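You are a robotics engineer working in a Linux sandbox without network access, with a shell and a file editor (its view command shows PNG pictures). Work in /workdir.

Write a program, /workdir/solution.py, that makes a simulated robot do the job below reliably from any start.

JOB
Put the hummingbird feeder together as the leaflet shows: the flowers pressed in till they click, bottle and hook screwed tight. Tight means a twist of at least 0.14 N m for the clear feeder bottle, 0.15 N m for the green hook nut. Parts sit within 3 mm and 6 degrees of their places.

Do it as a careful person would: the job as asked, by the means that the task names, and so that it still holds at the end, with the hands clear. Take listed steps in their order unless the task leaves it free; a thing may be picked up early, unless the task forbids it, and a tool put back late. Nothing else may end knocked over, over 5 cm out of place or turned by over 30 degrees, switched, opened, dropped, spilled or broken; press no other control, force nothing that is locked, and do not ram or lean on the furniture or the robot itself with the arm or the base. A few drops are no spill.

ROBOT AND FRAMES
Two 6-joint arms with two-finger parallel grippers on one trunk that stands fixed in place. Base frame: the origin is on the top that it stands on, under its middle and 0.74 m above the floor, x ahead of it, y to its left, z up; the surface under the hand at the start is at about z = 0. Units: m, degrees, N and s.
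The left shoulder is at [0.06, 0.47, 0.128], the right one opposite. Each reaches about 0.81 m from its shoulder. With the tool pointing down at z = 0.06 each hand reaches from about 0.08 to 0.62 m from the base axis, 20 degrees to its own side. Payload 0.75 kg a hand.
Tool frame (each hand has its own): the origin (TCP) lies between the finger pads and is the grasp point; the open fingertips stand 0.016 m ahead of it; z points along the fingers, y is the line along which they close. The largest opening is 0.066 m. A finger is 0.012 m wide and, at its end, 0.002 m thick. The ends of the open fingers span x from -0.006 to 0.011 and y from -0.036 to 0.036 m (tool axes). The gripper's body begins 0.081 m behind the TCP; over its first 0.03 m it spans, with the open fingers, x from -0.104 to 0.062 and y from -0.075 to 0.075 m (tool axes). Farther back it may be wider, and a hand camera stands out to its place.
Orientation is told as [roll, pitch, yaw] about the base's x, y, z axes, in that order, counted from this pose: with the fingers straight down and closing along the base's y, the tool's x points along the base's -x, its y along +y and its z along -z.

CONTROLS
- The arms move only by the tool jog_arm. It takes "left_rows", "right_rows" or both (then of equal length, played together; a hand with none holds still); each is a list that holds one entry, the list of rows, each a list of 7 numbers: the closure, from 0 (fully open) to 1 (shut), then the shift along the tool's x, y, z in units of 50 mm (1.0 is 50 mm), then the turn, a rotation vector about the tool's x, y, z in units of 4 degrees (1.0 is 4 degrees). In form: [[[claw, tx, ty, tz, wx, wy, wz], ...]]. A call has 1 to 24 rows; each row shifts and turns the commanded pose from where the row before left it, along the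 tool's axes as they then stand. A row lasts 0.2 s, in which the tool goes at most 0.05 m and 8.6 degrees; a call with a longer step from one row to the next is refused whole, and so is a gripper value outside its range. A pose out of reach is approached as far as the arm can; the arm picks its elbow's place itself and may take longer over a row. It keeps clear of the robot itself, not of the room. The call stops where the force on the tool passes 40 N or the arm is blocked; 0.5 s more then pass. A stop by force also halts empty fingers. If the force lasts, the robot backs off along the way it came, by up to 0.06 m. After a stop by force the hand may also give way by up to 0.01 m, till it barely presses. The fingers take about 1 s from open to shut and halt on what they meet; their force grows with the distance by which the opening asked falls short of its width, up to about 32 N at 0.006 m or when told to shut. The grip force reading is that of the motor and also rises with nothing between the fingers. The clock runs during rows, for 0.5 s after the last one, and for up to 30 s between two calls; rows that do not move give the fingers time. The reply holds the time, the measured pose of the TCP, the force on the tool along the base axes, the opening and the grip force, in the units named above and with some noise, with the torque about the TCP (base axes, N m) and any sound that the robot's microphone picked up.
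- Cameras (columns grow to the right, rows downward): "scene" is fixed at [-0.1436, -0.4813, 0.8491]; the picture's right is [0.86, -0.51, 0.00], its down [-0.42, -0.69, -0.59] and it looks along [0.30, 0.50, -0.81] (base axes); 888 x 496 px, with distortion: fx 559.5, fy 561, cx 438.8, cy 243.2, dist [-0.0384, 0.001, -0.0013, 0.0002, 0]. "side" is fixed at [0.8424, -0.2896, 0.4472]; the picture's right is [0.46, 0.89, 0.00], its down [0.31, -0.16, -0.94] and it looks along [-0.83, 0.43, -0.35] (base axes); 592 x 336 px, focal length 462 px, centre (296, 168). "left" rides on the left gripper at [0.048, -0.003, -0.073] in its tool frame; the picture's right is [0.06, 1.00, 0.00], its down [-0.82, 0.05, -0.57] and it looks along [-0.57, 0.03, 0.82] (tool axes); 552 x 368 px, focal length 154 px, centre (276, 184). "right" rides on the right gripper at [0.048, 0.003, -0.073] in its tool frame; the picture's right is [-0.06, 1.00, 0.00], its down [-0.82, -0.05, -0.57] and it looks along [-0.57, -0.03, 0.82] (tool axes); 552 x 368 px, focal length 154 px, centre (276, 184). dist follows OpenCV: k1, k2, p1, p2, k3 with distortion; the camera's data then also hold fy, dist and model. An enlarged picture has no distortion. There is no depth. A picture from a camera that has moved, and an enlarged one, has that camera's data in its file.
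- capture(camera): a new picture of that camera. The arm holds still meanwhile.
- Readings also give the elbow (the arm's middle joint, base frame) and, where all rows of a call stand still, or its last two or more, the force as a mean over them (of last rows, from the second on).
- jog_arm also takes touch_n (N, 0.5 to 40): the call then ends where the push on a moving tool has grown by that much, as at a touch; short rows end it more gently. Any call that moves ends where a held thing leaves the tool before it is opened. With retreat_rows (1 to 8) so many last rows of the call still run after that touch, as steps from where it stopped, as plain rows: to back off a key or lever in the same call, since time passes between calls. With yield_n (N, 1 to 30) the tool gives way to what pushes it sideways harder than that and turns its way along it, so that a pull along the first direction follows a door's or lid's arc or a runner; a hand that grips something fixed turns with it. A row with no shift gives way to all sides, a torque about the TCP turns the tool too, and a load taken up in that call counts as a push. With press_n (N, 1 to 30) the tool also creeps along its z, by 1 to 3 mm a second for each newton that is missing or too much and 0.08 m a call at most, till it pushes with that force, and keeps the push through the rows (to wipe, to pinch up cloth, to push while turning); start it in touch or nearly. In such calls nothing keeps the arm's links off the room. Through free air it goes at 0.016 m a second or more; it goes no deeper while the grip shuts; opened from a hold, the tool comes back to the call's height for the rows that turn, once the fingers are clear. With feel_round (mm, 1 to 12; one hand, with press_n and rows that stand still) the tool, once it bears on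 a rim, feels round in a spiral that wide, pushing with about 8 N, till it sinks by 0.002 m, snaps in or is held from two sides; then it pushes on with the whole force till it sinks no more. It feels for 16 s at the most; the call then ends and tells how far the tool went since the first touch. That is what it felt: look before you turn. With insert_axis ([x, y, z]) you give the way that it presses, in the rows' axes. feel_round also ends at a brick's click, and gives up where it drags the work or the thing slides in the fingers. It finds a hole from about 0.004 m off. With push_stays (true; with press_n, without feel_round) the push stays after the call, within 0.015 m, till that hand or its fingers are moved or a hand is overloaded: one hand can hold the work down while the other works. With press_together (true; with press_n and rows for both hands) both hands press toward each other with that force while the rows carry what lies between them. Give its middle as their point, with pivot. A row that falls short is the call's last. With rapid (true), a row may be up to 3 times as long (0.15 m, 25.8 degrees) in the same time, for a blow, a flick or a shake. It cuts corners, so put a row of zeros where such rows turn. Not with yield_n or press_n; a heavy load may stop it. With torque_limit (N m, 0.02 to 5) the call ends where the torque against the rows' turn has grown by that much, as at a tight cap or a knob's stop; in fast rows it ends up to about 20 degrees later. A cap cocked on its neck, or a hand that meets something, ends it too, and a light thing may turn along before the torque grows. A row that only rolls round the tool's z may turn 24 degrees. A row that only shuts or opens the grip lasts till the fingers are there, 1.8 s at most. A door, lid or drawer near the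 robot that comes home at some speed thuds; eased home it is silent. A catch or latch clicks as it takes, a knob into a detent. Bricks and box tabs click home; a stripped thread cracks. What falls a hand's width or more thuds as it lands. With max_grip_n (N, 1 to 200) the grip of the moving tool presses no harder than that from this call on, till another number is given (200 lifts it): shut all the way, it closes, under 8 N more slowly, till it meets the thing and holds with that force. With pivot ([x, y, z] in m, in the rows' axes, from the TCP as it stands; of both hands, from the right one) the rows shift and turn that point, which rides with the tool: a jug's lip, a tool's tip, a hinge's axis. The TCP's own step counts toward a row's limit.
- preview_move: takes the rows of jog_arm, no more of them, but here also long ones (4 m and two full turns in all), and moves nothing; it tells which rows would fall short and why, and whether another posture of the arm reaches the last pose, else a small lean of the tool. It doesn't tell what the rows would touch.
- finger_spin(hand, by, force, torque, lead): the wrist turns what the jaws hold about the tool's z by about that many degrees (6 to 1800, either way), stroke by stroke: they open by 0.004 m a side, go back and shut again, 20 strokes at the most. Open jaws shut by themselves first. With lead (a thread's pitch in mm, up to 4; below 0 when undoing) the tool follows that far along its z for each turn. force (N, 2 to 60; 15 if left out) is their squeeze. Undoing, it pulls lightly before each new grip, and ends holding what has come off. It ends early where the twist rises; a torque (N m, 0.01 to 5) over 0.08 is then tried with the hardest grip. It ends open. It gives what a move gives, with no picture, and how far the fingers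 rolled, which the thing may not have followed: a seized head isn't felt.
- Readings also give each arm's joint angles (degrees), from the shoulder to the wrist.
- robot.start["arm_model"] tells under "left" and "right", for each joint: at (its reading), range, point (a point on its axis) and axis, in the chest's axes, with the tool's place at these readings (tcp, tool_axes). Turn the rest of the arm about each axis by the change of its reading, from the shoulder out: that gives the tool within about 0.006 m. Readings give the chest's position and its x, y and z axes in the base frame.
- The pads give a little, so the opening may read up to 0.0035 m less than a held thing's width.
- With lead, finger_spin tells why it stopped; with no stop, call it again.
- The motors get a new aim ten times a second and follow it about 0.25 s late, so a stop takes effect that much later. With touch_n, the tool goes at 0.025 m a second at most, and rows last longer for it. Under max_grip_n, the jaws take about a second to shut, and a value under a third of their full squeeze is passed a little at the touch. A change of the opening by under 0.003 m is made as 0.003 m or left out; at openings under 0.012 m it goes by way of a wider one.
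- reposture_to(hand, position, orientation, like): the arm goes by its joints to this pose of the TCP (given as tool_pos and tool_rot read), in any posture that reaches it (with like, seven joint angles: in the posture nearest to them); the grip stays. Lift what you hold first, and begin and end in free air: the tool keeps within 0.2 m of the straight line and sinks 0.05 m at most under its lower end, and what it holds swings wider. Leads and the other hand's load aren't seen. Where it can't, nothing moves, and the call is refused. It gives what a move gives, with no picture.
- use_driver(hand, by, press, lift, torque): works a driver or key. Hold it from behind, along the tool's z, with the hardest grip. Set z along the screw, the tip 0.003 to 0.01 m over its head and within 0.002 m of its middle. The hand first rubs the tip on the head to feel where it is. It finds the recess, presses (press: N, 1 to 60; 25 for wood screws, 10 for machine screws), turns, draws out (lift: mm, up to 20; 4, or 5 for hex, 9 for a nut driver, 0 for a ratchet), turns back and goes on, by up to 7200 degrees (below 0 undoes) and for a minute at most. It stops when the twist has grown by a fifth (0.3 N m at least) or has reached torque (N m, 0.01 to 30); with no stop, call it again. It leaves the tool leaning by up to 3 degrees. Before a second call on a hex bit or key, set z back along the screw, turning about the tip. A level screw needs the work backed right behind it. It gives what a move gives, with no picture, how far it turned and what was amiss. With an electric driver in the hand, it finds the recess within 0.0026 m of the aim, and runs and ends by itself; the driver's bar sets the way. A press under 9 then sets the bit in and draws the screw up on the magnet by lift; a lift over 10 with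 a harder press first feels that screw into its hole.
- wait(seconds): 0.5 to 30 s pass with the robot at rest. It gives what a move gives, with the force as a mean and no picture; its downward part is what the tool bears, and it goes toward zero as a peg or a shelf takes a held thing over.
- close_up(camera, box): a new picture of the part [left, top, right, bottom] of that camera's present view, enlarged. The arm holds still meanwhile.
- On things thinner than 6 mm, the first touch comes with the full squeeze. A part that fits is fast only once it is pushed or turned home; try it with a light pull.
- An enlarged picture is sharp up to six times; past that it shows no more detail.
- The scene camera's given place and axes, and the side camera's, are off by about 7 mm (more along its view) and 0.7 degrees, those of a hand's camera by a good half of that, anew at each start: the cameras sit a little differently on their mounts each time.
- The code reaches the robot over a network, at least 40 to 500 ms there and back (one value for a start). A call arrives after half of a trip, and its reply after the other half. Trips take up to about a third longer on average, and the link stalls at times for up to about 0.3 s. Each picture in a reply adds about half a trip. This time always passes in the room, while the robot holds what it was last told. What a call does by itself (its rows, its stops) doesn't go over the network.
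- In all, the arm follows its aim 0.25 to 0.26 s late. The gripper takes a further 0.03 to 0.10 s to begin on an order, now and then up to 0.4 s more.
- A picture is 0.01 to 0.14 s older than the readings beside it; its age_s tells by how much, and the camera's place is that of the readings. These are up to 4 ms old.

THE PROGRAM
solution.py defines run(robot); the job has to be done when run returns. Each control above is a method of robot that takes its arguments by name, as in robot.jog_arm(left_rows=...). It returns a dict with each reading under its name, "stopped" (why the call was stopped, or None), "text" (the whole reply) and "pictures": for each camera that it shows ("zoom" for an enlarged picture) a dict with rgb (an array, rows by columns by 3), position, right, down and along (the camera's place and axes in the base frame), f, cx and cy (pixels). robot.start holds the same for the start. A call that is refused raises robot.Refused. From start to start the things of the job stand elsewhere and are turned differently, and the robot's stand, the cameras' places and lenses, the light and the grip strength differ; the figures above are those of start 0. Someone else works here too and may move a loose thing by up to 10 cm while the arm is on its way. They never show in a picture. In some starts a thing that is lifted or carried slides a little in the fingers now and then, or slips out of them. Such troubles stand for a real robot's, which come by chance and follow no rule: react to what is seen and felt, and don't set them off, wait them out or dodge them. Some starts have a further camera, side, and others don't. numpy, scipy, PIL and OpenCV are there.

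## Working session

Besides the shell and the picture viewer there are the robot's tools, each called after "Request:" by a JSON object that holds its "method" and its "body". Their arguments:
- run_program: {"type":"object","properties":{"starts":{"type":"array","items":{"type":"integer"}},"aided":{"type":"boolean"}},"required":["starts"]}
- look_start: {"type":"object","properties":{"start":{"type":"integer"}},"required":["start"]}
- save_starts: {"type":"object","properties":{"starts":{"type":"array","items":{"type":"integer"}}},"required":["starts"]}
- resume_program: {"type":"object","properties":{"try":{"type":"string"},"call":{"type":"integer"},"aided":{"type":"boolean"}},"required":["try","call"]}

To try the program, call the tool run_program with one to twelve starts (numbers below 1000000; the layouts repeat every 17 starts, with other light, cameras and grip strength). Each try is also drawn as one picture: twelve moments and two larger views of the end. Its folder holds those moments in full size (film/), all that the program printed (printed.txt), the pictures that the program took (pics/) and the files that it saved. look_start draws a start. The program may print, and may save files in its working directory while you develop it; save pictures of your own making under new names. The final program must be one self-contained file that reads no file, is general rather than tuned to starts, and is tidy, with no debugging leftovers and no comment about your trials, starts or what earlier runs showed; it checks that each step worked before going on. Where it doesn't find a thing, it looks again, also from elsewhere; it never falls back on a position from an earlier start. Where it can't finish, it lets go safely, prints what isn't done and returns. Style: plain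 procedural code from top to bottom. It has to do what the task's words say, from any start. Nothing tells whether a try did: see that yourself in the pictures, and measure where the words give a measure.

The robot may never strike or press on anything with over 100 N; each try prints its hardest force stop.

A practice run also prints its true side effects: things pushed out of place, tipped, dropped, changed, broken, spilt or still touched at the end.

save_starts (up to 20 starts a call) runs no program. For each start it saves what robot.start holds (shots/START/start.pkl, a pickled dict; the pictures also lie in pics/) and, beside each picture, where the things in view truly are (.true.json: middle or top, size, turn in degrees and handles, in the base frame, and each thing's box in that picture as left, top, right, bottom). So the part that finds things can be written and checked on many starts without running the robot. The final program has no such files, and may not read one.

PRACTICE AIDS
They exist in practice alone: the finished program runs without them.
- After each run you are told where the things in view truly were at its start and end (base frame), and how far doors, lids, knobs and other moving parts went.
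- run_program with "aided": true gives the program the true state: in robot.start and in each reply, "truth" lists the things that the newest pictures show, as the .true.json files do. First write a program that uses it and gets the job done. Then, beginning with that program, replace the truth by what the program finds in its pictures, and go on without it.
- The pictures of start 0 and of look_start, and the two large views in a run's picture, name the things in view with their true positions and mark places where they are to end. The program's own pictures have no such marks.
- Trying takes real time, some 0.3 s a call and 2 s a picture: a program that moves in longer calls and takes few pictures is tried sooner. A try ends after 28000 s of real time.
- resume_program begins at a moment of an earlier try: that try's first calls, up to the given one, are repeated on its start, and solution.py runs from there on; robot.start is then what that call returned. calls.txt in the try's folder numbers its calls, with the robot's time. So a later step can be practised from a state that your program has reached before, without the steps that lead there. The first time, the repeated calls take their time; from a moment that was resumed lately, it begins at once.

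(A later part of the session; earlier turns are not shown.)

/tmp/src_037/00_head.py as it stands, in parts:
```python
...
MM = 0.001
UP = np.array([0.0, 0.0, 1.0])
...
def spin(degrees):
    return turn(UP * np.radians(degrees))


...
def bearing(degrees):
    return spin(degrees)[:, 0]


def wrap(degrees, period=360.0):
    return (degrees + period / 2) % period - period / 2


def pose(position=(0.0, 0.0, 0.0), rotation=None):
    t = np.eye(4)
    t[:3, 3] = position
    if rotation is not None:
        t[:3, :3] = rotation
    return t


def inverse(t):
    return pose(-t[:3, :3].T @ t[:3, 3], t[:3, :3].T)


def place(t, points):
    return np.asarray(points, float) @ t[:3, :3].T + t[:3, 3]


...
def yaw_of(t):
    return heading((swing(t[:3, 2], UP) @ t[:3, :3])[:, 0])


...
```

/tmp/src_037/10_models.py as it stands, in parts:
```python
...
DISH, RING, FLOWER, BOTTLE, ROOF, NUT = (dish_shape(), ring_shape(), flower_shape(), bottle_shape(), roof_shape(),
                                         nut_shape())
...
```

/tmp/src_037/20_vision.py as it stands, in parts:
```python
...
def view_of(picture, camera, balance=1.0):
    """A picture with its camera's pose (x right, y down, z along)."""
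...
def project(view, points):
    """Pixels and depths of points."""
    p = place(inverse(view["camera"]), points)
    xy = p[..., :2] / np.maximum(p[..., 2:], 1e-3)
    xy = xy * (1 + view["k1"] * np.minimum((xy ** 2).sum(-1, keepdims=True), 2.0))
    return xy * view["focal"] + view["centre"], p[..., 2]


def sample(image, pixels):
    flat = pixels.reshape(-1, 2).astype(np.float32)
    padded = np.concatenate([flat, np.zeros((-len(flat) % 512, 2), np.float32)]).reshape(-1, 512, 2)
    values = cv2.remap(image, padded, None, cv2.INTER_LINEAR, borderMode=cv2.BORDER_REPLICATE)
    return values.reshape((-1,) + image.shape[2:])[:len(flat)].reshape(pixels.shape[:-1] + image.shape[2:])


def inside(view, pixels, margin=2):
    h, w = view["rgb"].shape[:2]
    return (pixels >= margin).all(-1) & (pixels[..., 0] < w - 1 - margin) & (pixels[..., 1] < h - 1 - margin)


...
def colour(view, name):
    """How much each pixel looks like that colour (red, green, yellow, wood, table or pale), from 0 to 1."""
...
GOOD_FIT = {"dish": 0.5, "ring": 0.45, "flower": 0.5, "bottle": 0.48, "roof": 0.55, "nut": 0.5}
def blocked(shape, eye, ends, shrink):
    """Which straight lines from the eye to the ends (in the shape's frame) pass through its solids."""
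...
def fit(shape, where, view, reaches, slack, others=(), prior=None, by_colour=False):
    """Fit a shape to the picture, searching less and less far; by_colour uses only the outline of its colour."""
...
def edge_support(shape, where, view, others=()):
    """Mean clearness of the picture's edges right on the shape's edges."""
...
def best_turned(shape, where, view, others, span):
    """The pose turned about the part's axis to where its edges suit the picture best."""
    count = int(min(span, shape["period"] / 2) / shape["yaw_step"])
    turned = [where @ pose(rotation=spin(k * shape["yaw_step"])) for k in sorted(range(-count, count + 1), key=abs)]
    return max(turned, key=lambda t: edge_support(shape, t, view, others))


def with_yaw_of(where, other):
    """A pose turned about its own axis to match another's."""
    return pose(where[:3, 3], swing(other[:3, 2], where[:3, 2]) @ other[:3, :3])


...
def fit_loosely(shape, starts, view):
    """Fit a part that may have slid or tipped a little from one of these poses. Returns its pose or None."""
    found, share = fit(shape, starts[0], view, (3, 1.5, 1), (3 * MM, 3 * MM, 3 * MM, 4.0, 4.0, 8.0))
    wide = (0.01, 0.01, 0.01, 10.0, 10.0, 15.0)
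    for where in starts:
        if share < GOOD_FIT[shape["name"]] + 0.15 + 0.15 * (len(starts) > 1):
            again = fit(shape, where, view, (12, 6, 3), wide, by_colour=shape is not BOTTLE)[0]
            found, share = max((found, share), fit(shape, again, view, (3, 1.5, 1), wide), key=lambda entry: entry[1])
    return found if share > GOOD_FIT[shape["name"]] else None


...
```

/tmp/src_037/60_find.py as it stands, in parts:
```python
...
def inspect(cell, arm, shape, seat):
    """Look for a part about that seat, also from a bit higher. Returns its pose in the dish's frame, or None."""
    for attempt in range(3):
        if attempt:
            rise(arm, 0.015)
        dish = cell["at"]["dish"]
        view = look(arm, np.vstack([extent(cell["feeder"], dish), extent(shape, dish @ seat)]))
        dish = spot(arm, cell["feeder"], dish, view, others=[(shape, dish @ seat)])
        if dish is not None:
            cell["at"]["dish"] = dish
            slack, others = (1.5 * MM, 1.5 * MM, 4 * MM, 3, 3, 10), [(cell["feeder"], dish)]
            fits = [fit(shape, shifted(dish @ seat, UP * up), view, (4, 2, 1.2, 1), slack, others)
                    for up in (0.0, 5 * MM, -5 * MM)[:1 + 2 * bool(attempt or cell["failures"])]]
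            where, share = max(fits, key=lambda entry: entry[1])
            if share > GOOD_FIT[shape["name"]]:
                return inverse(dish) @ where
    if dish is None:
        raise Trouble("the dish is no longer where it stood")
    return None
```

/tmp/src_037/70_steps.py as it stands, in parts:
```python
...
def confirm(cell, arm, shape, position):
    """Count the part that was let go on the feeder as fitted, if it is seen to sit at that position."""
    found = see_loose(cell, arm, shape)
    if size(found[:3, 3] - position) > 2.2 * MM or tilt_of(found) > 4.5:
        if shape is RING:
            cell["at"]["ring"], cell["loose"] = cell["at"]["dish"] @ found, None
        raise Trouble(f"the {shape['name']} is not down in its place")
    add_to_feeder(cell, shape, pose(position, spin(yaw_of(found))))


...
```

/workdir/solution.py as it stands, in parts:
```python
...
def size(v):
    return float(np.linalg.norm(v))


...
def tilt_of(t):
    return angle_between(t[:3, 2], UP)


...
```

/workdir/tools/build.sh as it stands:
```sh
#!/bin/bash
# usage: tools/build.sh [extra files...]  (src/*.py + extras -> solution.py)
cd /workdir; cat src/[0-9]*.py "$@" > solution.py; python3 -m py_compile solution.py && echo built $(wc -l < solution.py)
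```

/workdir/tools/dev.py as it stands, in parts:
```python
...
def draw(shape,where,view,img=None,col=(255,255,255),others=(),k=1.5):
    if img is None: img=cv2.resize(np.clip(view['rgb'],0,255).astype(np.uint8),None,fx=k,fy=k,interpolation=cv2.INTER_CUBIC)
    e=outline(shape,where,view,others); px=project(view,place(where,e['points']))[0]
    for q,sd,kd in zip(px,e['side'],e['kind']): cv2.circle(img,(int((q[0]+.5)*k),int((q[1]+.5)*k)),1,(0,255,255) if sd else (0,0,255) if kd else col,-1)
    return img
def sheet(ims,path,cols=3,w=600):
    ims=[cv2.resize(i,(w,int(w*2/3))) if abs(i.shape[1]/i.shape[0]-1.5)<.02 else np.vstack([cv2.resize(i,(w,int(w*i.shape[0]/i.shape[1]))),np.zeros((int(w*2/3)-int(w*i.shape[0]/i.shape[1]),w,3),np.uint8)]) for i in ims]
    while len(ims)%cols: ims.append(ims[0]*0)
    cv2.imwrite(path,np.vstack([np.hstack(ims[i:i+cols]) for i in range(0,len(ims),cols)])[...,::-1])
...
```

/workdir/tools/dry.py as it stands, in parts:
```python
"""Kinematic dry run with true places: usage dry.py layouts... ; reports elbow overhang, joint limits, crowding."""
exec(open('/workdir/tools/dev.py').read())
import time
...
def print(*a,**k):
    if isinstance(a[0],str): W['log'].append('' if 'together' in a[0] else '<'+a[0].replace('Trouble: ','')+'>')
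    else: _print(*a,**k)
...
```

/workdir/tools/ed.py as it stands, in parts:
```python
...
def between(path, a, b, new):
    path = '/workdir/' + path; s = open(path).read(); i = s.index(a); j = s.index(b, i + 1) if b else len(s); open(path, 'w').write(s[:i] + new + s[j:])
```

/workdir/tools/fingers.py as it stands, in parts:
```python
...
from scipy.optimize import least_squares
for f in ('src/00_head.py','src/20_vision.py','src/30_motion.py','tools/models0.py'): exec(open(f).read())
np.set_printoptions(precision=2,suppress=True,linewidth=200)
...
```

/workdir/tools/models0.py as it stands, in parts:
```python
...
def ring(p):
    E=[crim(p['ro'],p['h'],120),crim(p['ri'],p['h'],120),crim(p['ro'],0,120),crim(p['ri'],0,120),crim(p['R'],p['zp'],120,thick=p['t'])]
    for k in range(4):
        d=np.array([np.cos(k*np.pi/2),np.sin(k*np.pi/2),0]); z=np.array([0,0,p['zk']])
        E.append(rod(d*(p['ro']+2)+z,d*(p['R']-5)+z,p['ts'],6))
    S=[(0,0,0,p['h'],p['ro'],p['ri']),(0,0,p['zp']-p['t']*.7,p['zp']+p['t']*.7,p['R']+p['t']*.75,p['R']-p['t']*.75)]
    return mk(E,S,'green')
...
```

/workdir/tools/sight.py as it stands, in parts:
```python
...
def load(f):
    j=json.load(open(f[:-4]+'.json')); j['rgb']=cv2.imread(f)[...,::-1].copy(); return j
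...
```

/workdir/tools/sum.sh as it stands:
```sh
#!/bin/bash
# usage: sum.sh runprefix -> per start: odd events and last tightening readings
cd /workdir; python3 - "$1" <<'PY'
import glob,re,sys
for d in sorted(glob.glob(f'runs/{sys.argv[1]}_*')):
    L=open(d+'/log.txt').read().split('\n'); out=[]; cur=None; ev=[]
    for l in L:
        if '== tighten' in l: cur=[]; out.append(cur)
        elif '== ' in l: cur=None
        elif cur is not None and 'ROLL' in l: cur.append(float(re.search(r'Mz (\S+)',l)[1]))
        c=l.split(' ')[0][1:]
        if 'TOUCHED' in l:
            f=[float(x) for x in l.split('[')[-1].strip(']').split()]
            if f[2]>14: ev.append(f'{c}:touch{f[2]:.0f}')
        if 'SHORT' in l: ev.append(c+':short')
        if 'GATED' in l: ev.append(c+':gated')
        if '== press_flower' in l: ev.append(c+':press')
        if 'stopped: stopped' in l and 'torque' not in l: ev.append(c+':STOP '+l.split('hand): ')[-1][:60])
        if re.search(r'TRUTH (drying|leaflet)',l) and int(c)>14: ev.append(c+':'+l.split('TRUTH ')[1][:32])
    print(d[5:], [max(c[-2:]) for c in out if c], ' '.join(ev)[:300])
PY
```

Request:
{"method": "run_program", "body": {"starts": [114,115,126,127,128,129,130,131,132,133,134,135], "aided": true}}

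```text
start 114: the program ran to its end; ended at 702 s after 457 calls; force stops 0; side effects: none; picture: runs/037_start114/film.png
truly, at the start (base frame, m): red feeder dish middle [0.137, 0.058, 0.02], turned -62.0 degrees; green perch ring middle [0.035, 0.28, 0.006], turned -63.0 degrees; red feeder roof middle [0.231, 0.254, 0.017], turned -87.0 degrees; yellow feeder flower middle [0.043, -0.099, 0.019], turned -118.0 degrees; yellow feeder flower middle [0.015, -0.152, 0.019], turned -118.0 degrees; yellow feeder flower middle [0.096, -0.127, 0.019], turned -118.0 degrees; yellow feeder flower middle [0.068, -0.18, 0.019], turned -118.0 degrees; clear feeder bottle middle [0.01, -0.227, 0.086], turned -118.0 degrees; green hook nut middle [0.27, -0.091, 0.026], turned -118.0 degrees; leaflet middle [0.412, 0.262, 0.133], turned -91.0 degrees; drying board middle [0.04, -0.17, 0.009], turned -118.0 degrees
truly, at the end (base frame, m): red feeder dish middle [0.139, 0.006, 0.02], turned -74.0 degrees; green perch ring middle [0.139, 0.006, 0.012], turned -75.0 degrees; red feeder roof middle [0.139, 0.005, 0.159], turned -110.0 degrees; yellow feeder flower middle [0.119, -0.029, 0.036], turned -159.0 degrees; yellow feeder flower middle [0.157, 0.039, 0.036], turned -127.0 degrees; yellow feeder flower middle [0.172, -0.014, 0.036], turned -127.0 degrees; yellow feeder flower middle [0.104, 0.024, 0.036], turned -143.0 degrees; clear feeder bottle middle [0.139, 0.006, 0.108], turned -143.0 degrees; green hook nut middle [0.139, 0.006, 0.202], turned -112.0 degrees; leaflet middle [0.412, 0.262, 0.133], turned -91.0 degrees; drying board middle [0.04, -0.171, 0.009], turned -119.0 degrees
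The feeder is put together.
calls 457 views 123 clock 701.8

start 115: the program ran to its end; ended at 704 s after 481 calls; force stops 0; side effects: none; picture: runs/037_start115/film.png
truly, at the start (base frame, m): red feeder dish middle [0.166, 0.007, 0.02], turned -78.0 degrees; green perch ring middle [0.039, 0.28, 0.006], turned -73.0 degrees; red feeder roof middle [0.22, 0.24, 0.017], turned -90.0 degrees; yellow feeder flower middle [0.045, -0.174, 0.019], turned -111.0 degrees; yellow feeder flower middle [0.023, -0.229, 0.019], turned -111.0 degrees; yellow feeder flower middle [0.101, -0.195, 0.019], turned -111.0 degrees; yellow feeder flower middle [0.079, -0.251, 0.019], turned -111.0 degrees; clear feeder bottle middle [0.026, -0.305, 0.086], turned -111.0 degrees; green hook nut middle [0.213, -0.095, 0.026], turned -86.0 degrees; leaflet middle [0.396, 0.167, 0.133], turned -91.0 degrees; drying board middle [0.05, -0.244, 0.009], turned -111.0 degrees
truly, at the end (base frame, m): red feeder dish middle [0.165, 0.002, 0.02], turned -82.0 degrees; green perch ring middle [0.166, 0.002, 0.012], turned 11.0 degrees; red feeder roof middle [0.165, 0.001, 0.159], turned -112.0 degrees; yellow feeder flower middle [0.196, -0.022, 0.036], turned -139.0 degrees; yellow feeder flower middle [0.141, -0.03, 0.036], turned -125.0 degrees; yellow feeder flower middle [0.189, 0.032, 0.036], turned -129.0 degrees; yellow feeder flower middle [0.134, 0.026, 0.036], turned 176.0 degrees; clear feeder bottle middle [0.165, 0.002, 0.108], turned -126.0 degrees; green hook nut middle [0.165, 0.002, 0.202], turned 77.0 degrees; leaflet middle [0.396, 0.167, 0.133], turned -91.0 degrees; drying board middle [0.051, -0.243, 0.009], turned -112.0 degrees
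The feeder is put together.
calls 481 views 125 clock 704.1

start 126: the program ran to its end; ended at 761 s after 492 calls; force stops 0; side effects: none; picture: runs/037_start126/film.png
truly, at the start (base frame, m): red feeder dish middle [0.145, 0.016, 0.02], turned -103.0 degrees; green perch ring middle [0.039, 0.25, 0.006], turned -67.0 degrees; red feeder roof middle [0.225, 0.282, 0.017], turned -91.0 degrees; yellow feeder flower middle [0.016, -0.136, 0.019], turned -83.0 degrees; yellow feeder flower middle [0.023, -0.196, 0.019], turned -83.0 degrees; yellow feeder flower middle [0.075, -0.129, 0.019], turned -83.0 degrees; yellow feeder flower middle [0.083, -0.188, 0.019], turned -83.0 degrees; clear feeder bottle middle [0.061, -0.261, 0.086], turned -83.0 degrees; green hook nut middle [0.207, -0.096, 0.026], turned -121.0 degrees; leaflet middle [0.429, 0.174, 0.133], turned -98.0 degrees; drying board middle [0.053, -0.196, 0.009], turned -83.0 degrees
truly, at the end (base frame, m): red feeder dish middle [0.147, 0.014, 0.02], turned -113.0 degrees; green perch ring middle [0.147, 0.014, 0.012], turned -22.0 degrees; red feeder roof middle [0.147, 0.015, 0.159], turned -127.0 degrees; yellow feeder flower middle [0.11, 0.0, 0.036], turned -171.0 degrees; yellow feeder flower middle [0.133, 0.05, 0.036], turned -66.0 degrees; yellow feeder flower middle [0.161, -0.023, 0.036], turned -95.0 degrees; yellow feeder flower middle [0.183, 0.028, 0.036], turned -128.0 degrees; clear feeder bottle middle [0.147, 0.014, 0.108], turned -130.0 degrees; green hook nut middle [0.147, 0.014, 0.202], turned 44.0 degrees; leaflet middle [0.429, 0.174, 0.133], turned -98.0 degrees; drying board middle [0.058, -0.204, 0.009], turned -84.0 degrees
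The feeder is put together.
calls 492 views 124 clock 760.6

start 127: the program ran to its end; ended at 907 s after 525 calls; force stops 0; side effects: none; picture: runs/037_start127/film.png
truly, at the start (base frame, m): red feeder dish middle [0.152, 0.039, 0.02], turned -108.0 degrees; green perch ring middle [0.05, 0.264, 0.006], turned -74.0 degrees; red feeder roof middle [0.235, 0.242, 0.017], turned -95.0 degrees; yellow feeder flower middle [0.007, -0.142, 0.019], turned -64.0 degrees; yellow feeder flower middle [0.033, -0.196, 0.019], turned -64.0 degrees; yellow feeder flower middle [0.061, -0.116, 0.019], turned -64.0 degrees; yellow feeder flower middle [0.087, -0.17, 0.019], turned -64.0 degrees; clear feeder bottle middle [0.09, -0.245, 0.086], turned -64.0 degrees; green hook nut middle [0.27, -0.08, 0.026], turned -110.0 degrees; leaflet middle [0.433, 0.296, 0.133], turned -91.0 degrees; drying board middle [0.062, -0.187, 0.009], turned -64.0 degrees
truly, at the end (base frame, m): red feeder dish middle [0.141, 0.016, 0.02], turned -108.0 degrees; green perch ring middle [0.141, 0.016, 0.012], turned -18.0 degrees; red feeder roof middle [0.141, 0.015, 0.159], turned -94.0 degrees; yellow feeder flower middle [0.176, 0.033, 0.036], turned -94.0 degrees; yellow feeder flower middle [0.124, 0.05, 0.036], turned -45.0 degrees; yellow feeder flower middle [0.159, -0.019, 0.036], turned -59.0 degrees; yellow feeder flower middle [0.106, -0.003, 0.036], turned -120.0 degrees; clear feeder bottle middle [0.141, 0.016, 0.108], turned -62.0 degrees; green hook nut middle [0.141, 0.016, 0.202], turned -146.0 degrees; leaflet middle [0.433, 0.296, 0.133], turned -91.0 degrees; drying board middle [0.063, -0.188, 0.009], turned -64.0 degrees
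The feeder is put together.
calls 525 views 135 clock 906.9

start 128: the program ran to its end; ended at 848 s after 562 calls; force stops 0; side effects: none; picture: runs/037_start128/film.png
truly, at the start (base frame, m): red feeder dish middle [0.142, 0.041, 0.02], turned -97.0 degrees; green perch ring middle [0.027, 0.248, 0.006], turned -72.0 degrees; red feeder roof middle [0.241, 0.213, 0.017], turned -104.0 degrees; yellow feeder flower middle [0.02, -0.097, 0.019], turned -94.0 degrees; yellow feeder flower middle [0.015, -0.157, 0.019], turned -94.0 degrees; yellow feeder flower middle [0.08, -0.101, 0.019], turned -94.0 degrees; yellow feeder flower middle [0.075, -0.161, 0.019], turned -94.0 degrees; clear feeder bottle middle [0.04, -0.228, 0.086], turned -94.0 degrees; green hook nut middle [0.22, -0.141, 0.026], turned -67.0 degrees; leaflet middle [0.492, 0.186, 0.133], turned -92.0 degrees; drying board middle [0.045, -0.163, 0.009], turned -94.0 degrees
truly, at the end (base frame, m): red feeder dish middle [0.144, 0.022, 0.02], turned -94.0 degrees; green perch ring middle [0.145, 0.022, 0.012], turned -3.0 degrees; red feeder roof middle [0.144, 0.021, 0.159], turned -102.0 degrees; yellow feeder flower middle [0.174, 0.046, 0.036], turned -107.0 degrees; yellow feeder flower middle [0.118, 0.05, 0.036], turned -120.0 degrees; yellow feeder flower middle [0.17, -0.009, 0.036], turned -106.0 degrees; yellow feeder flower middle [0.115, -0.005, 0.036], turned -106.0 degrees; clear feeder bottle middle [0.144, 0.022, 0.108], turned -102.0 degrees; green hook nut middle [0.144, 0.021, 0.202], turned 96.0 degrees; leaflet middle [0.492, 0.186, 0.133], turned -92.0 degrees; drying board middle [0.045, -0.164, 0.009], turned -94.0 degrees
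Trouble: the roof is no longer where it stood.
The feeder is put together.
calls 562 views 141 clock 847.5

start 129: the program ran to its end; ended at 854 s after 511 calls; force stops 0; side effects: none; picture: runs/037_start129/film.png
truly, at the start (base frame, m): red feeder dish middle [0.154, 0.029, 0.02], turned -83.0 degrees; green perch ring middle [0.035, 0.25, 0.006], turned -74.0 degrees; red feeder roof middle [0.222, 0.225, 0.017], turned -91.0 degrees; yellow feeder flower middle [0.054, -0.115, 0.019], turned -94.0 degrees; yellow feeder flower middle [0.05, -0.175, 0.019], turned -94.0 degrees; yellow feeder flower middle [0.114, -0.12, 0.019], turned -94.0 degrees; yellow feeder flower middle [0.11, -0.179, 0.019], turned -94.0 degrees; clear feeder bottle middle [0.075, -0.246, 0.086], turned -94.0 degrees; green hook nut middle [0.182, -0.076, 0.026], turned -88.0 degrees; leaflet middle [0.451, 0.199, 0.133], turned -79.0 degrees; drying board middle [0.08, -0.182, 0.009], turned -94.0 degrees
truly, at the end (base frame, m): red feeder dish middle [0.153, 0.026, 0.02], turned -94.0 degrees; green perch ring middle [0.153, 0.027, 0.012], turned -3.0 degrees; red feeder roof middle [0.153, 0.026, 0.159], turned -98.0 degrees; yellow feeder flower middle [0.182, 0.051, 0.036], turned -118.0 degrees; yellow feeder flower middle [0.127, 0.055, 0.036], turned -166.0 degrees; yellow feeder flower middle [0.179, -0.004, 0.036], turned -106.0 degrees; yellow feeder flower middle [0.124, 0.0, 0.036], turned -106.0 degrees; clear feeder bottle middle [0.153, 0.026, 0.108], turned -122.0 degrees; green hook nut middle [0.153, 0.026, 0.202], turned 64.0 degrees; leaflet middle [0.451, 0.199, 0.133], turned -79.0 degrees; drying board middle [0.08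, -0.179, 0.009], turned -94.0 degrees
The feeder is put together.
calls 511 views 128 clock 854.1

start 130: the program ran to its end; ended at 922 s after 488 calls; force stops 0; side effects: none; picture: runs/037_start130/film.png
truly, at the start (base frame, m): red feeder dish middle [0.182, 0.001, 0.02], turned -102.0 degrees; green perch ring middle [0.032, 0.196, 0.006], turned -66.0 degrees; red feeder roof middle [0.22, 0.19, 0.017], turned -90.0 degrees; yellow feeder flower middle [0.036, -0.123, 0.019], turned -85.0 degrees; yellow feeder flower middle [0.041, -0.183, 0.019], turned -85.0 degrees; yellow feeder flower middle [0.096, -0.118, 0.019], turned -85.0 degrees; yellow feeder flower middle [0.101, -0.178, 0.019], turned -85.0 degrees; clear feeder bottle middle [0.077, -0.249, 0.086], turned -85.0 degrees; green hook nut middle [0.275, -0.144, 0.026], turned -120.0 degrees; leaflet middle [0.431, 0.064, 0.133], turned -83.0 degrees; drying board middle [0.071, -0.184, 0.009], turned -85.0 degrees
truly, at the end (base frame, m): red feeder dish middle [0.184, 0.001, 0.02], turned -104.0 degrees; green perch ring middle [0.184, 0.0, 0.012], turned -15.0 degrees; red feeder roof middle [0.184, 0.001, 0.159], turned -131.0 degrees; yellow feeder flower middle [0.217, 0.02, 0.036], turned -115.0 degrees; yellow feeder flower middle [0.164, 0.033, 0.036], turned -87.0 degrees; yellow feeder flower middle [0.203, -0.034, 0.036], turned -100.0 degrees; yellow feeder flower middle [0.15, -0.02, 0.036], turned -118.0 degrees; clear feeder bottle middle [0.184, 0.001, 0.108], turned -94.0 degrees; green hook nut middle [0.184, 0.001, 0.202], turned -109.0 degrees; drying board middle [0.072, -0.185, 0.009], turned -86.0 degrees; leaflet middle [0.431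, 0.064, 0.133], turned -83.0 degrees
Trouble: the roof is no longer where it stood.
The feeder is put together.
calls 488 views 131 clock 921.9

start 131: the program ran to its end; ended at 859 s after 570 calls; force stops 0; side effects: none; picture: runs/037_start131/film.png
truly, at the start (base frame, m): red feeder dish middle [0.137, 0.058, 0.02], turned -62.0 degrees; green perch ring middle [0.035, 0.28, 0.006], turned -63.0 degrees; red feeder roof middle [0.231, 0.254, 0.017], turned -87.0 degrees; yellow feeder flower middle [0.043, -0.099, 0.019], turned -118.0 degrees; yellow feeder flower middle [0.015, -0.152, 0.019], turned -118.0 degrees; yellow feeder flower middle [0.096, -0.127, 0.019], turned -118.0 degrees; yellow feeder flower middle [0.068, -0.18, 0.019], turned -118.0 degrees; clear feeder bottle middle [0.01, -0.227, 0.086], turned -118.0 degrees; green hook nut middle [0.27, -0.091, 0.026], turned -118.0 degrees; leaflet middle [0.412, 0.262, 0.133], turned -91.0 degrees; drying board middle [0.04, -0.17, 0.009], turned -118.0 degrees
truly, at the end (base frame, m): red feeder dish middle [0.142, 0.03, 0.02], turned -71.0 degrees; green perch ring middle [0.141, 0.031, 0.012], turned -64.0 degrees; red feeder roof middle [0.141, 0.031, 0.159], turned 133.0 degrees; yellow feeder flower middle [0.124, -0.005, 0.036], turned -156.0 degrees; yellow feeder flower middle [0.106, 0.047, 0.036], turned -140.0 degrees; yellow feeder flower middle [0.176, 0.013, 0.036], turned -141.0 degrees; yellow feeder flower middle [0.159, 0.066, 0.036], turned 101.0 degrees; clear feeder bottle middle [0.142, 0.03, 0.108], turned -157.0 degrees; green hook nut middle [0.142, 0.031, 0.202], turned -123.0 degrees; leaflet middle [0.412, 0.262, 0.133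], turned -91.0 degrees; drying board middle [0.04, -0.17, 0.009], turned -118.0 degrees
Trouble: the roof is no longer where it stood.
The feeder is put together.
calls 570 views 152 clock 858.8

start 132: the program ran to its end; ended at 781 s after 543 calls; force stops 0; side effects: none; picture: runs/037_start132/film.png
truly, at the start (base frame, m): red feeder dish middle [0.166, 0.007, 0.02], turned -78.0 degrees; green perch ring middle [0.039, 0.28, 0.006], turned -73.0 degrees; red feeder roof middle [0.22, 0.24, 0.017], turned -90.0 degrees; yellow feeder flower middle [0.045, -0.174, 0.019], turned -111.0 degrees; yellow feeder flower middle [0.023, -0.229, 0.019], turned -111.0 degrees; yellow feeder flower middle [0.101, -0.195, 0.019], turned -111.0 degrees; yellow feeder flower middle [0.079, -0.251, 0.019], turned -111.0 degrees; clear feeder bottle middle [0.026, -0.305, 0.086], turned -111.0 degrees; green hook nut middle [0.213, -0.095, 0.026], turned -86.0 degrees; leaflet middle [0.396, 0.167, 0.133], turned -91.0 degrees; drying board middle [0.05, -0.244, 0.009], turned -111.0 degrees
truly, at the end (base frame, m): red feeder dish middle [0.166, 0.006, 0.02], turned -80.0 degrees; green perch ring middle [0.166, 0.007, 0.012], turned 10.0 degrees; red feeder roof middle [0.166, 0.006, 0.159], turned -139.0 degrees; yellow feeder flower middle [0.198, -0.017, 0.036], turned -137.0 degrees; yellow feeder flower middle [0.144, -0.027, 0.036], turned -120.0 degrees; yellow feeder flower middle [0.188, 0.037, 0.036], turned -125.0 degrees; yellow feeder flower middle [0.133, 0.028, 0.036], turned 179.0 degrees; clear feeder bottle middle [0.166, 0.006, 0.108], turned -96.0 degrees; green hook nut middle [0.166, 0.006, 0.202], turned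 49.0 degrees; leaflet middle [0.396, 0.167, 0.133], turned -91.0 degrees; drying board middle [0.051, -0.243, 0.009], turned -112.0 degrees
Trouble: the left arm was stopped on its way.
The feeder is put together.
calls 543 views 141 clock 781.2

start 133: the program ran to its end; ended at 893 s after 492 calls; force stops 0; side effects: none; picture: runs/037_start133/film.png
truly, at the start (base frame, m): red feeder dish middle [0.138, 0.033, 0.02], turned -96.0 degrees; green perch ring middle [0.044, 0.272, 0.006], turned -71.0 degrees; red feeder roof middle [0.255, 0.271, 0.017], turned -53.0 degrees; yellow feeder flower middle [0.025, -0.187, 0.019], turned -82.0 degrees; yellow feeder flower middle [0.033, -0.247, 0.019], turned -82.0 degrees; yellow feeder flower middle [0.084, -0.179, 0.019], turned -82.0 degrees; yellow feeder flower middle [0.092, -0.239, 0.019], turned -82.0 degrees; clear feeder bottle middle [0.072, -0.311, 0.086], turned -82.0 degrees; green hook nut middle [0.281, 0.0, 0.026], turned -59.0 degrees; leaflet middle [0.471, 0.283, 0.133], turned -92.0 degrees; drying board middle [0.063, -0.247, 0.009], turned -82.0 degrees
truly, at the end (base frame, m): red feeder dish middle [0.136, 0.027, 0.02], turned -99.0 degrees; green perch ring middle [0.137, 0.027, 0.012], turned -8.0 degrees; red feeder roof middle [0.136, 0.027, 0.159], turned -78.0 degrees; yellow feeder flower middle [0.167, 0.05, 0.036], turned -106.0 degrees; yellow feeder flower middle [0.112, 0.059, 0.036], turned -171.0 degrees; yellow feeder flower middle [0.159, -0.005, 0.036], turned -95.0 degrees; yellow feeder flower middle [0.104, 0.003, 0.036], turned -112.0 degrees; clear feeder bottle middle [0.136, 0.027, 0.108], turned -42.0 degrees; green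 hook nut middle [0.136, 0.027, 0.202], turned 61.0 degrees; leaflet middle [0.471, 0.283, 0.133], turned -92.0 degrees; drying board middle [0.063, -0.246, 0.009], turned -82.0 degrees
The feeder is put together.
calls 492 views 123 clock 893.2

start 134: the program ran to its end; ended at 810 s after 545 calls; force stops 0; side effects: none; picture: runs/037_start134/film.png
truly, at the start (base frame, m): red feeder dish middle [0.142, 0.049, 0.02], turned -101.0 degrees; green perch ring middle [0.032, 0.241, 0.006], turned -72.0 degrees; red feeder roof middle [0.234, 0.206, 0.017], turned -95.0 degrees; yellow feeder flower middle [0.05, -0.174, 0.019], turned -83.0 degrees; yellow feeder flower middle [0.057, -0.234, 0.019], turned -83.0 degrees; yellow feeder flower middle [0.109, -0.167, 0.019], turned -83.0 degrees; yellow feeder flower middle [0.116, -0.227, 0.019], turned -83.0 degrees; clear feeder bottle middle [0.094, -0.299, 0.086], turned -83.0 degrees; green hook nut middle [0.247, -0.156, 0.026], turned -109.0 degrees; leaflet middle [0.466, 0.207, 0.133], turned -86.0 degrees; drying board middle [0.087, -0.235, 0.009], turned -83.0 degrees
truly, at the end (base frame, m): red feeder dish middle [0.15, 0.027, 0.02], turned -113.0 degrees; green perch ring middle [0.15, 0.028, 0.012], turned -24.0 degrees; red feeder roof middle [0.15, 0.028, 0.159], turned -98.0 degrees; yellow feeder flower middle [0.114, 0.012, 0.036], turned -111.0 degrees; yellow feeder flower middle [0.137, 0.063, 0.036], turned -37.0 degrees; yellow feeder flower middle [0.165, -0.01, 0.036], turned -110.0 degrees; yellow feeder flower middle [0.187, 0.041, 0.036], turned -53.0 degrees; clear feeder bottle middle [0.15, 0.027, 0.108], turned -98.0 degrees; green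 hook nut middle [0.15, 0.027, 0.202], turned 45.0 degrees; leaflet middle [0.466, 0.207, 0.133], turned -86.0 degrees; drying board middle [0.086, -0.24, 0.009], turned -85.0 degrees
The feeder is put together.
calls 545 views 133 clock 810.0

start 135: the program ran to its end; ended at 714 s after 495 calls; force stops 0; side effects: none; picture: runs/037_start135/film.png
truly, at the start (base frame, m): red feeder dish middle [0.175, 0.052, 0.02], turned -72.0 degrees; green perch ring middle [0.041, 0.277, 0.006], turned -65.0 degrees; red feeder roof middle [0.239, 0.239, 0.017], turned -103.0 degrees; yellow feeder flower middle [0.021, -0.122, 0.019], turned -87.0 degrees; yellow feeder flower middle [0.024, -0.182, 0.019], turned -87.0 degrees; yellow feeder flower middle [0.081, -0.119, 0.019], turned -87.0 degrees; yellow feeder flower middle [0.084, -0.179, 0.019], turned -87.0 degrees; clear feeder bottle middle [0.057, -0.25, 0.086], turned -87.0 degrees; green hook nut middle [0.201, -0.174, 0.026], turned -122.0 degrees; leaflet middle [0.435, 0.145, 0.133], turned -92.0 degrees; drying board middle [0.054, -0.185, 0.009], turned -87.0 degrees
truly, at the end (base frame, m): red feeder dish middle [0.18, 0.014, 0.02], turned -76.0 degrees; green perch ring middle [0.18, 0.014, 0.012], turned -78.0 degrees; red feeder roof middle [0.18, 0.013, 0.159], turned -140.0 degrees; yellow feeder flower middle [0.199, 0.046, 0.036], turned -116.0 degrees; yellow feeder flower middle [0.145, 0.033, 0.036], turned -149.0 degrees; yellow feeder flower middle [0.213, -0.007, 0.036], turned -73.0 degrees; yellow feeder flower middle [0.16, -0.021, 0.036], turned -87.0 degrees; clear feeder bottle middle [0.18, 0.014, 0.108], turned -116.0 degrees; green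 hook nut middle [0.179, 0.013, 0.202], turned 48.0 degrees; leaflet middle [0.435, 0.145, 0.133], turned -92.0 degrees; drying board middle [0.054, -0.184, 0.009], turned -88.0 degrees
The feeder is put together.
calls 495 views 128 clock 714.5
```

```bash
cd /workdir; tools/sum.sh 037; cat > tools/moved.sh <<'S'
#!/bin/bash
# usage: moved.sh runprefix -> parts that moved while not in the hand
cd /workdir; python3 - "$1" <<'E'
import glob,re,sys,numpy as np
for d in sorted(glob.glob(f'runs/{sys.argv[1]}_*')):
    L=open(d+'/log.txt').read().split('\n'); step='survey'; sub=''; last={}; out=[]; taking=None
    for l in L:
        m=re.search(r'== (\w+) *(.*)',l)
        if m:
            if m[1].startswith('put_') and m[1] not in('put_down','put_aside'): step=m[1][4:]
            sub=m[1]
            if m[1]=='take': taking=m[2].split()[-1]
            if m[1].startswith('find'): taking=None
        m=re.search(r'TRUTH (.*?) \[(.*?)\] yaw (\S+) tilt (\S+)',l)
        if m and 'flower' not in m[1] and 'ring' not in m[1]:
            n=m[1].split()[-1]; p=np.array([float(x) for x in m[2].split()])
            if n in last and n!=taking and not (n in('bottle','roof','nut') and last[n][2]>100) and not(taking=='dish') and (np.linalg.norm(p-last[n])>8.5 or n!='dish'):
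                out.append(f"{l.split()[0][1:]}:{step}/{sub}:{n}{np.linalg.norm(p-last[n]):.0f}")
            last[n]=p
    if out: print(d[5:],' '.join(out)[:330])
E
S
chmod +x tools/moved.sh; tools/moved.sh 037
```

```text
037_start114 [0.24, 0.27] 
037_start115 [0.25, 0.27] 
037_start126 [0.24, 0.25] 151:drying board [  58. -200.    9.]
037_start127 [0.26, 0.28] 
037_start128 [0.24, 0.25] 
037_start129 [0.24, 0.24] 
037_start130 [0.22, 0.24] 
037_start131 [0.23, 0.25] 
037_start132 [0.27, 0.26] 69:STOP the held thing left the tool; the commanded pose is now the 
037_start133 [0.25, 0.28] 
037_start134 [0.26, 0.26] 
037_start135 [0.22, 0.25] 
037_start126 151:flower/take:board6 186:flower/take:bottle7
```

```bash
cd /workdir; grep -n "TRUTH red feeder dish\|TRUTH green perch\|== put_\|INSPECT ring\|SLIDE" runs/037_start131/log.txt | cut -c1-130 | head -40; python3 - <<'E'
import pickle,glob,numpy as np
for d in sorted(glob.glob('/workdir/runs/03[057]_*')):
    V=pickle.load(open(d+'/views.pkl','rb')); out=[]; last=None
    for e in V:
        T={t['name']:t for t in (e['truth'] or [])}
        if 'red feeder dish' in T and 'green perch ring' in T:
            a,b=T['red feeder dish'],T['green perch ring']
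            if np.linalg.norm(np.array(a['centre'])[:2]-b['centre'][:2])<.004 and abs(b['centre'][2]-a['centre'][2]+.008)<.002:
                r=int((b['yaw']-a['yaw']+45)%90-45)
                if last is None or abs(r-last)>1: out.append(f"{e['call']}:{r}"); last=r
    print(d[-12:],*out,end=' | ')
E
```

```text
1:[1 1s]    TRUTH red feeder dish [137.  58.  20.] yaw -62.0 tilt 0
2:[1 1s]    TRUTH green perch ring [ 35. 280.   6.] yaw -63.0 tilt 0
40:[38 58s]    TRUTH red feeder dish [136.  62.  40.] yaw -62.0 tilt 0
42:[39 58s] == put_down  left
43:[40 60s]    TRUTH red feeder dish [144.  16.  29.] yaw -61.0 tilt 0
45:[42 62s]    TRUTH red feeder dish [144.  18.  23.] yaw -61.0 tilt 0
50:[46 68s] == put_ring 
65:[63 91s]    TRUTH green perch ring [ 33. 282.  28.] yaw -64.0 tilt 0
68:[65 95s]    TRUTH green perch ring [143.  28.  50.] yaw -61.0 tilt 5
71:[66 95s]    SLIDE ring True [0.5 0.  8.3] [5.3 3.  4.4] w 5.1 check_both
74:[67 96s]    TRUTH green perch ring [144.  17.  51.] yaw -57.0 tilt 1
79:[70 99s]    TRUTH green perch ring [143.  18.  38.] yaw -56.0 tilt 0
84:[74 104s]    TRUTH green perch ring [143.  22.  23.] yaw -56.0 tilt 0
90:[78 108s]    TRUTH green perch ring [142.  20.  16.] yaw -57.0 tilt 0
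104:[87 118s]    INSPECT ring (array([ 0.4, -0.1, -0.4]), 0.1)
105:[87 118s] == put_flower 
148:[123 170s]    TRUTH red feeder dish [143.  24.  20.] yaw -60.0 tilt 0
153:[125 173s]    TRUTH green perch ring [144.  24.  12.] yaw -56.0 tilt 0
160:[128 175s] == put_flower 
212:[174 233s] == put_flower 
262:[217 287s] == put_flower 
325:[269 345s] == put_bottle 
424:[343 492s] == put_roof 
452:[370 530s] == put_roof 
494:[422 603s] == put_nut 
572:[497 699s]    TRUTH green perch ring [143.  30.  13.] yaw -58.0 tilt 0
579:[500 706s]    TRUTH red feeder dish [142.  30.  20.] yaw -62.0 tilt 0
/030_start25 85:0 | /030_start27 94:0 | /030_start33 93:-4 | /030_start34 84:0 | /030_start35 84:0 | /030_start36 113:0 431:-2 | /030_start37 112:1 | /030_start39 100:0 | /030_start40 107:1 | /030_start41 110:0 | 035_start108 98:1 | 035_start111 100:0 | 035_start114 91:-1 313:2 | 035_start115 95:0 370:-2 | 035_start116 153:-11 | 035_start117 91:0 | 035_start118 106:1 | 035_start119 86:1 | 035_start120 66:0 | 035_start121 114:0 | 035_start122 129:0 | 035_start125 92:0 | 037_start114 95:0 | 037_start115 88:3 | 037_start126 88:2 | 037_start127 96:0 | 037_start128 99:0 | 037_start129 89:0 | 037_start130 62:-1 | 037_start131 87:5 538:8 | 037_start132 110:1 | 037_start133 100:0 | 037_start134 95:0 | 037_start135 91:-2 | 
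```

```bash
cd /workdir; cat > /tmp/ry.py <<'E'
exec(open('/workdir/tools/dev.py').read())
import time
for d in sorted(glob.glob('/workdir/runs/03[057]_*')):
    V=pickle.load(open(d+'/views.pkl','rb')); out=[]
    for e in V:
        if e['by'] not in ('check_both','inspect'): continue
        R=[f for f in e['fits'] if f[0]=='ring']; D=[f for f in e['fits'] if f[0]=='dish']
        T={t['name']:t for t in (e['truth'] or [])}
        if not R or not D or 'red feeder dish' not in T or 'green perch ring' not in T: continue
        v=view_of(e['pic'],e['camera'],e['balance']); v['hidden']=np.unpackbits(e['hidden']).reshape(v['hidden'].shape).astype(np.float32)
        r=max(R,key=lambda f:f[3]); dd=max(D,key=lambda f:f[3]); oth=[(DISH,dd[2])] if e['by']=='inspect' else []
        true=T['green perch ring']['yaw']-T['red feeder dish']['yaw']
        b=best_turned(RING,r[2],v,oth,20); g=edge_support(RING,b,v,oth)-edge_support(RING,r[2],v,oth)
        f=fit(RING,b,v,(1.5,1),(3*MM,3*MM,3*MM,4,4,8),oth)[0]
        er=lambda w: wrap(yaw_of(w)-yaw_of(dd[2])-true,90)
        if abs(er(r[2]))>1.8 or abs(er(f))>1.8: out.append(f"{e['by'][0]}{er(r[2]):.0f}>{er(f):.0f}({g*100:.1f})")
    if out: print(d[-12:],*out)
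E
time python3 /tmp/ry.py
```

```text
/030_start25 c-0>5(0.2)
/030_start33 c4>-0(1.2) c4>-1(1.4) i4>1(2.8)
/030_start34 c-1>5(0.4)
/030_start39 c-0>-4(0.0) c0>8(0.0) c-0>7(0.0) c-0>-4(0.0) c0>4(0.0) c0>-4(0.0)
035_start111 c0>-16(0.3) c-0>-16(0.2)
035_start116 i-6>1(1.2) i-6>-1(1.5) i-7>1(1.1) i10>0(5.0)
035_start117 c-0>-18(0.5) c-0>-18(0.3) c0>-18(0.3) c0>-20(0.1)
037_start115 c-4>-0(3.0) c-4>-0(2.7) c-5>-1(3.6) c-4>0(3.1) c-5>-1(3.5) c-5>-1(3.0) i-3>1(3.4)
037_start130 c0>-18(0.6) c0>-20(0.2)
037_start131 c-4>-4(0.0) c-5>-5(0.0) c-5>-0(0.0) c-5>-5(0.0) c-4>0(2.7) c-5>-2(1.4) i-6>-2(1.8)
037_start132 c1>-16(1.1) c0>-16(0.7) c-0>-17(0.2)
037_start134 c-0>-16(1.3)
037_start135 c2>2(0.0) c2>-0(1.7) c2>-0(1.5) c2>-0(1.1)
real	0m20.922s
user	0m18.078s
sys	0m1.267s
```

```bash
cd /workdir; python3 - <<'E'
exec(open('tools/ed.py').read())
sub('src/20_vision.py','''def with_yaw_of(''','''def by_spokes(where, view):
    """The ring's pose turned about its axis to where the picture shows its spokes, if it does."""
    angles = np.arange(-25.0, 25.1, 0.5)
    points = [[bearing(angle + 90 * k) * radius + UP * 3 for k in range(4) for radius in (65, 68, 71)]
              for angle in angles]
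    pixels, depth = project(view, place(where, np.array(points) * MM))
    shown = inside(view, pixels) & (depth > 0.01) & (sample(view["hidden"], pixels) < 0.5)
    green = (sample(colour(view, "green"), pixels) * shown).sum(1)
    merit = np.convolve(green, [-1] * 6 + [0] * 3 + [2] * 6 + [0] * 3 + [-1] * 6, "valid") / 12
    peak = merit > 0.8 * merit.max()
    return where @ pose(rotation=spin(np.mean(angles[11:-12][peak]) + 0.25)) if merit.max() > 1.2 else where


def with_yaw_of(''')
E
cat > /tmp/ry.py <<'E'
exec(open('/workdir/tools/dev.py').read())
errs=[];n=0;same=0
for d in sorted(glob.glob('/workdir/runs/03[057]_*')):
    V=pickle.load(open(d+'/views.pkl','rb')); out=[]
    for e in V:
        if e['by'] not in ('check_both','inspect'): continue
        R=[f for f in e['fits'] if f[0]=='ring']; D=[f for f in e['fits'] if f[0]=='dish']
        T={t['name']:t for t in (e['truth'] or [])}
        if not R or not D or 'red feeder dish' not in T or 'green perch ring' not in T: continue
        v=view_of(e['pic'],e['camera'],e['balance']); v['hidden']=np.unpackbits(e['hidden']).reshape(v['hidden'].shape).astype(np.float32)
        r=max(R,key=lambda f:f[3]); dd=max(D,key=lambda f:f[3])
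        if r[3]<.45 or dd[3]<.5: continue
        true=T['green perch ring']['yaw']-T['red feeder dish']['yaw']
        f=by_spokes(r[2],v); n+=1; same+=f is r[2]
        er=lambda w: wrap(yaw_of(w)-yaw_of(dd[2])-true,90)
        errs.append(er(f))
        if abs(er(r[2]))>1.8 or abs(er(f))>1.8: out.append(f"{e['by'][0]}{er(r[2]):.0f}>{er(f):.0f}{'=' if f is r[2] else ''}")
    if out: print(d[-12:],*out)
print(n,same,np.mean(errs),np.std(errs))
E
time python3 /tmp/ry.py
```

```text
/030_start33 c4>0 c4>-0 i4>-0
/030_start39 c0>17
035_start116 i10>0
037_start115 c-4>-0 c-4>-0 c-5>-1 c-4>0 c-5>-1 c-5>-1 i-3>1
037_start130 c-0>-7
037_start131 c-4>0 c-5>-0 c-5>-0 c-5>-0 c-4>0 c-5>-0 i-6>-1
037_start135 c2>-0 c2>-0 c2>-0 c2>-0
243 24 -0.02525886678642475 1.2719995370510646
real	0m6.228s
user	0m5.215s
sys	0m0.893s
```

```bash
cd /workdir; for t in 1.5 1.8 2.2; do sed -i -E "s/merit.max\(\) > [0-9.]+ else/merit.max() > $t else/" src/20_vision.py; echo $t; python3 /tmp/ry.py | grep "=\|c0>\|c-0>\|^2"; done
```

```text
1.5
037_start130 c-0>-7
243 28 -0.09110248818560135 0.641053341453526
1.8
037_start130 c-0>-7
243 30 -0.08492964867942858 0.6373456734513515
2.2
037_start130 c-0>-7
243 32 -0.08287203551070427 0.635714000331772
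```

```bash
cd /workdir; cat > /tmp/ry2.py <<'E'
exec(open('/workdir/tools/dev.py').read())
V=pickle.load(open('/workdir/runs/037_start130/views.pkl','rb'))
ims=[]
for e in V:
    R=[f for f in e['fits'] if f[0]=='ring']
    if not R or e['by']!='check_both': continue
    v=view_of(e['pic'],e['camera'],e['balance']); v['hidden']=np.unpackbits(e['hidden']).reshape(v['hidden'].shape).astype(np.float32)
    r=max(R,key=lambda f:f[3]); f=by_spokes(r[2],v); a=wrap(yaw_of(f)-yaw_of(r[2])); print(e['n'],round(a,1))
    if abs(a)>3: ims+= [draw(RING,r[2],v), np.uint8(np.dstack([colour(v,'green')*255]*2+[v['hidden']*255]))]
sheet(ims,'/workdir/pics/a.png',2,600)
E
python3 /tmp/ry2.py
```

```text
16 0.5
17 0.2
18 0.2
19 -6.3
20 -0.2
```

View /workdir/pics/a.png

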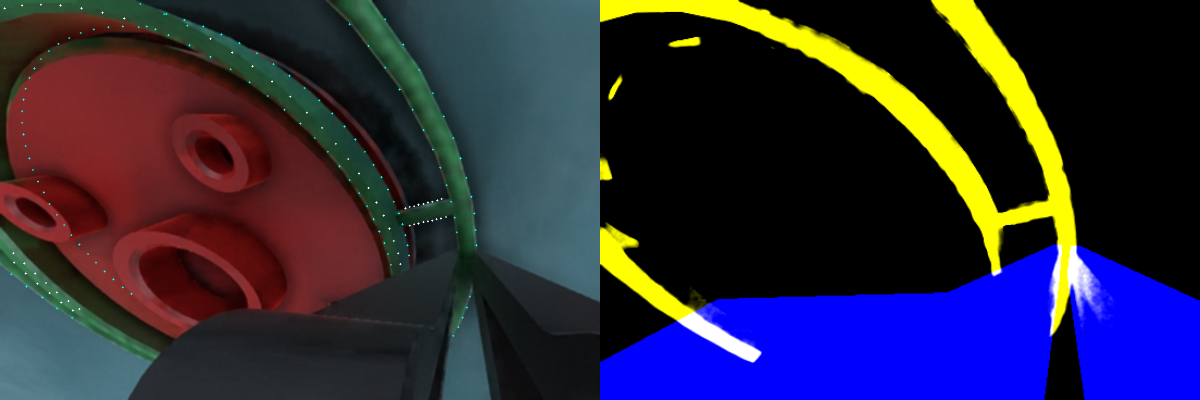

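```bash
cd /workdir; python3 - <<'E'
exec(open('tools/ed.py').read())
between('src/20_vision.py','def by_spokes(','def with_yaw_of(','''def by_spokes(where, view):
    """The ring's pose turned about its axis to where the picture shows its spokes, if it does."""
    angles = np.arange(-25.0, 25.1, 0.5)
    points = np.array([bearing(angle + 90 * k) * radius + UP * 3
                       for angle in angles for k in range(4) for radius in (65, 68, 71)]) * MM
    pixels, depth = project(view, place(where, points))
    shown = inside(view, pixels) & (depth > 0.01) & (sample(view["hidden"], pixels) < 0.5)
    shown &= ~blocked(RING, place(inverse(where), view["camera"][:3, 3]), points, -1.5 * MM)
    green = (sample(colour(view, "green"), pixels) * shown).reshape(len(angles), -1).sum(1)
    merit = np.convolve(green, [-1] * 6 + [0] * 2 + [12 / 7] * 7 + [0] * 2 + [-1] * 6, "valid") / 12
    if merit.max() < 1.5:
        return where
    return where @ pose(rotation=spin(np.mean(angles[11:-11][merit > 0.8 * merit.max()])))


''')
E
python3 /tmp/ry.py
```

```text
/030_start33 c4>0 c4>-0 i4>-0
035_start116 i10>0
037_start115 c-4>-0 c-4>-0 c-5>-1 c-4>0 c-5>-1 c-5>-1 i-3>1
037_start131 c-4>0 c-5>-0 c-5>-1 c-5>-1 c-4>-0 c-5>-1 i-6>-1
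037_start135 c2>-0 c2>-0 c2>-0 c2>-0
243 28 -0.08767313290439398 0.4696465297333785
```

```bash
cd /workdir; python3 - <<'E'
exec(open('tools/ed.py').read())
sub('src/20_vision.py','''def by_spokes(where, view):
    """The ring's pose turned about its axis to where the picture shows its spokes, if it does."""
''','''def by_spokes(shape, where, view):
    """A part's pose, turned about its axis to where the picture shows the spokes if it is the ring."""
    if shape is not RING:
        return where
''')
sub('src/20_vision.py','''    return found if share > GOOD_FIT[shape["name"]] else None''','''    return by_spokes(shape, found, view) if share > GOOD_FIT[shape["name"]] else None''')
sub('src/60_find.py','''                return inverse(dish) @ where''','''                return inverse(dish) @ by_spokes(shape, where, view)''')
sub('src/70_steps.py','''    if size(found[:3, 3] - position) > 2.2 * MM or tilt_of(found) > 4.5:
''','''    askew = shape is RING and abs(wrap(yaw_of(found), RING["period"])) > 4.5 and cell["failures"] < 3
    if size(found[:3, 3] - position) > 2.2 * MM or tilt_of(found) > 4.5 or askew:
''')
sub('src/70_steps.py','''is not down in its place")''','''does not sit in its place")''')
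E
cat > /tmp/xs.py <<'E'
_lu = line_up
def line_up(cell, arm, seat, heights, tolerance):
    if arm['held'][0] is RING and cell['failures'] == 0: seat = seat @ pose(rotation=spin(9))
    return _lu(cell, arm, seat, heights, tolerance)
STEPS = STEPS[:2]
E
ls runs/037_start131/ck_*; tools/resume.sh 037_start131 46; cat /tmp/xs.py >> solution.py
```

```text
runs/037_start131/ck_128.pkl
runs/037_start131/ck_174.pkl
runs/037_start131/ck_217.pkl
runs/037_start131/ck_269.pkl
runs/037_start131/ck_343.pkl
runs/037_start131/ck_370.pkl
runs/037_start131/ck_422.pkl
runs/037_start131/ck_46.pkl
runs/037_start131/ck_87.pkl
built 2158
```

Request:
{"method": "resume_program", "body": {"try": "037_start131", "call": 46, "aided": true}}

```text
start 131: the program ran to its end; ended at 232 s after 131 calls; force stops 0; side effects: none; picture: runs/038_start131/film.png
truly, at the start (base frame, m): red feeder dish middle [0.137, 0.058, 0.02], turned -62.0 degrees; green perch ring middle [0.035, 0.28, 0.006], turned -63.0 degrees; red feeder roof middle [0.231, 0.254, 0.017], turned -87.0 degrees; yellow feeder flower middle [0.043, -0.099, 0.019], turned -118.0 degrees; yellow feeder flower middle [0.015, -0.152, 0.019], turned -118.0 degrees; yellow feeder flower middle [0.096, -0.127, 0.019], turned -118.0 degrees; yellow feeder flower middle [0.068, -0.18, 0.019], turned -118.0 degrees; clear feeder bottle middle [0.01, -0.227, 0.086], turned -118.0 degrees; green hook nut middle [0.27, -0.091, 0.026], turned -118.0 degrees; leaflet middle [0.412, 0.262, 0.133], turned -91.0 degrees; drying board middle [0.04, -0.17, 0.009], turned -118.0 degrees
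truly, at the end (base frame, m): red feeder dish middle [0.14, 0.026, 0.02], turned -61.0 degrees; green perch ring middle [0.139, 0.027, 0.012], turned -61.0 degrees; red feeder roof middle [0.231, 0.254, 0.017], turned -87.0 degrees; yellow feeder flower middle [0.044, -0.1, 0.019], turned -118.0 degrees; yellow feeder flower middle [0.016, -0.153, 0.019], turned -118.0 degrees; yellow feeder flower middle [0.097, -0.128, 0.019], turned -118.0 degrees; yellow feeder flower middle [0.15, 0.064, 0.036], turned 112.0 degrees; clear feeder bottle middle [0.01, -0.228, 0.086], turned -118.0 degrees; green hook nut middle [0.27, -0.091, 0.026], turned -118.0 degrees; leaflet middle [0.412, 0.262, 0.133], turned -91.0 degrees; drying board middle [0.04, -0.17, 0.009], turned -118.0 degrees
Trouble: the ring does not sit in its place.
The feeder is put together.
calls 177 views 42 clock 232.0
```

```bash
cd /workdir; grep -l -i "crack" runs/03*/log.txt; tools/build.sh tools/debug.py; awk 'length>120' src/*; cp -r src /tmp/src_039
```

```text
built 2157
```

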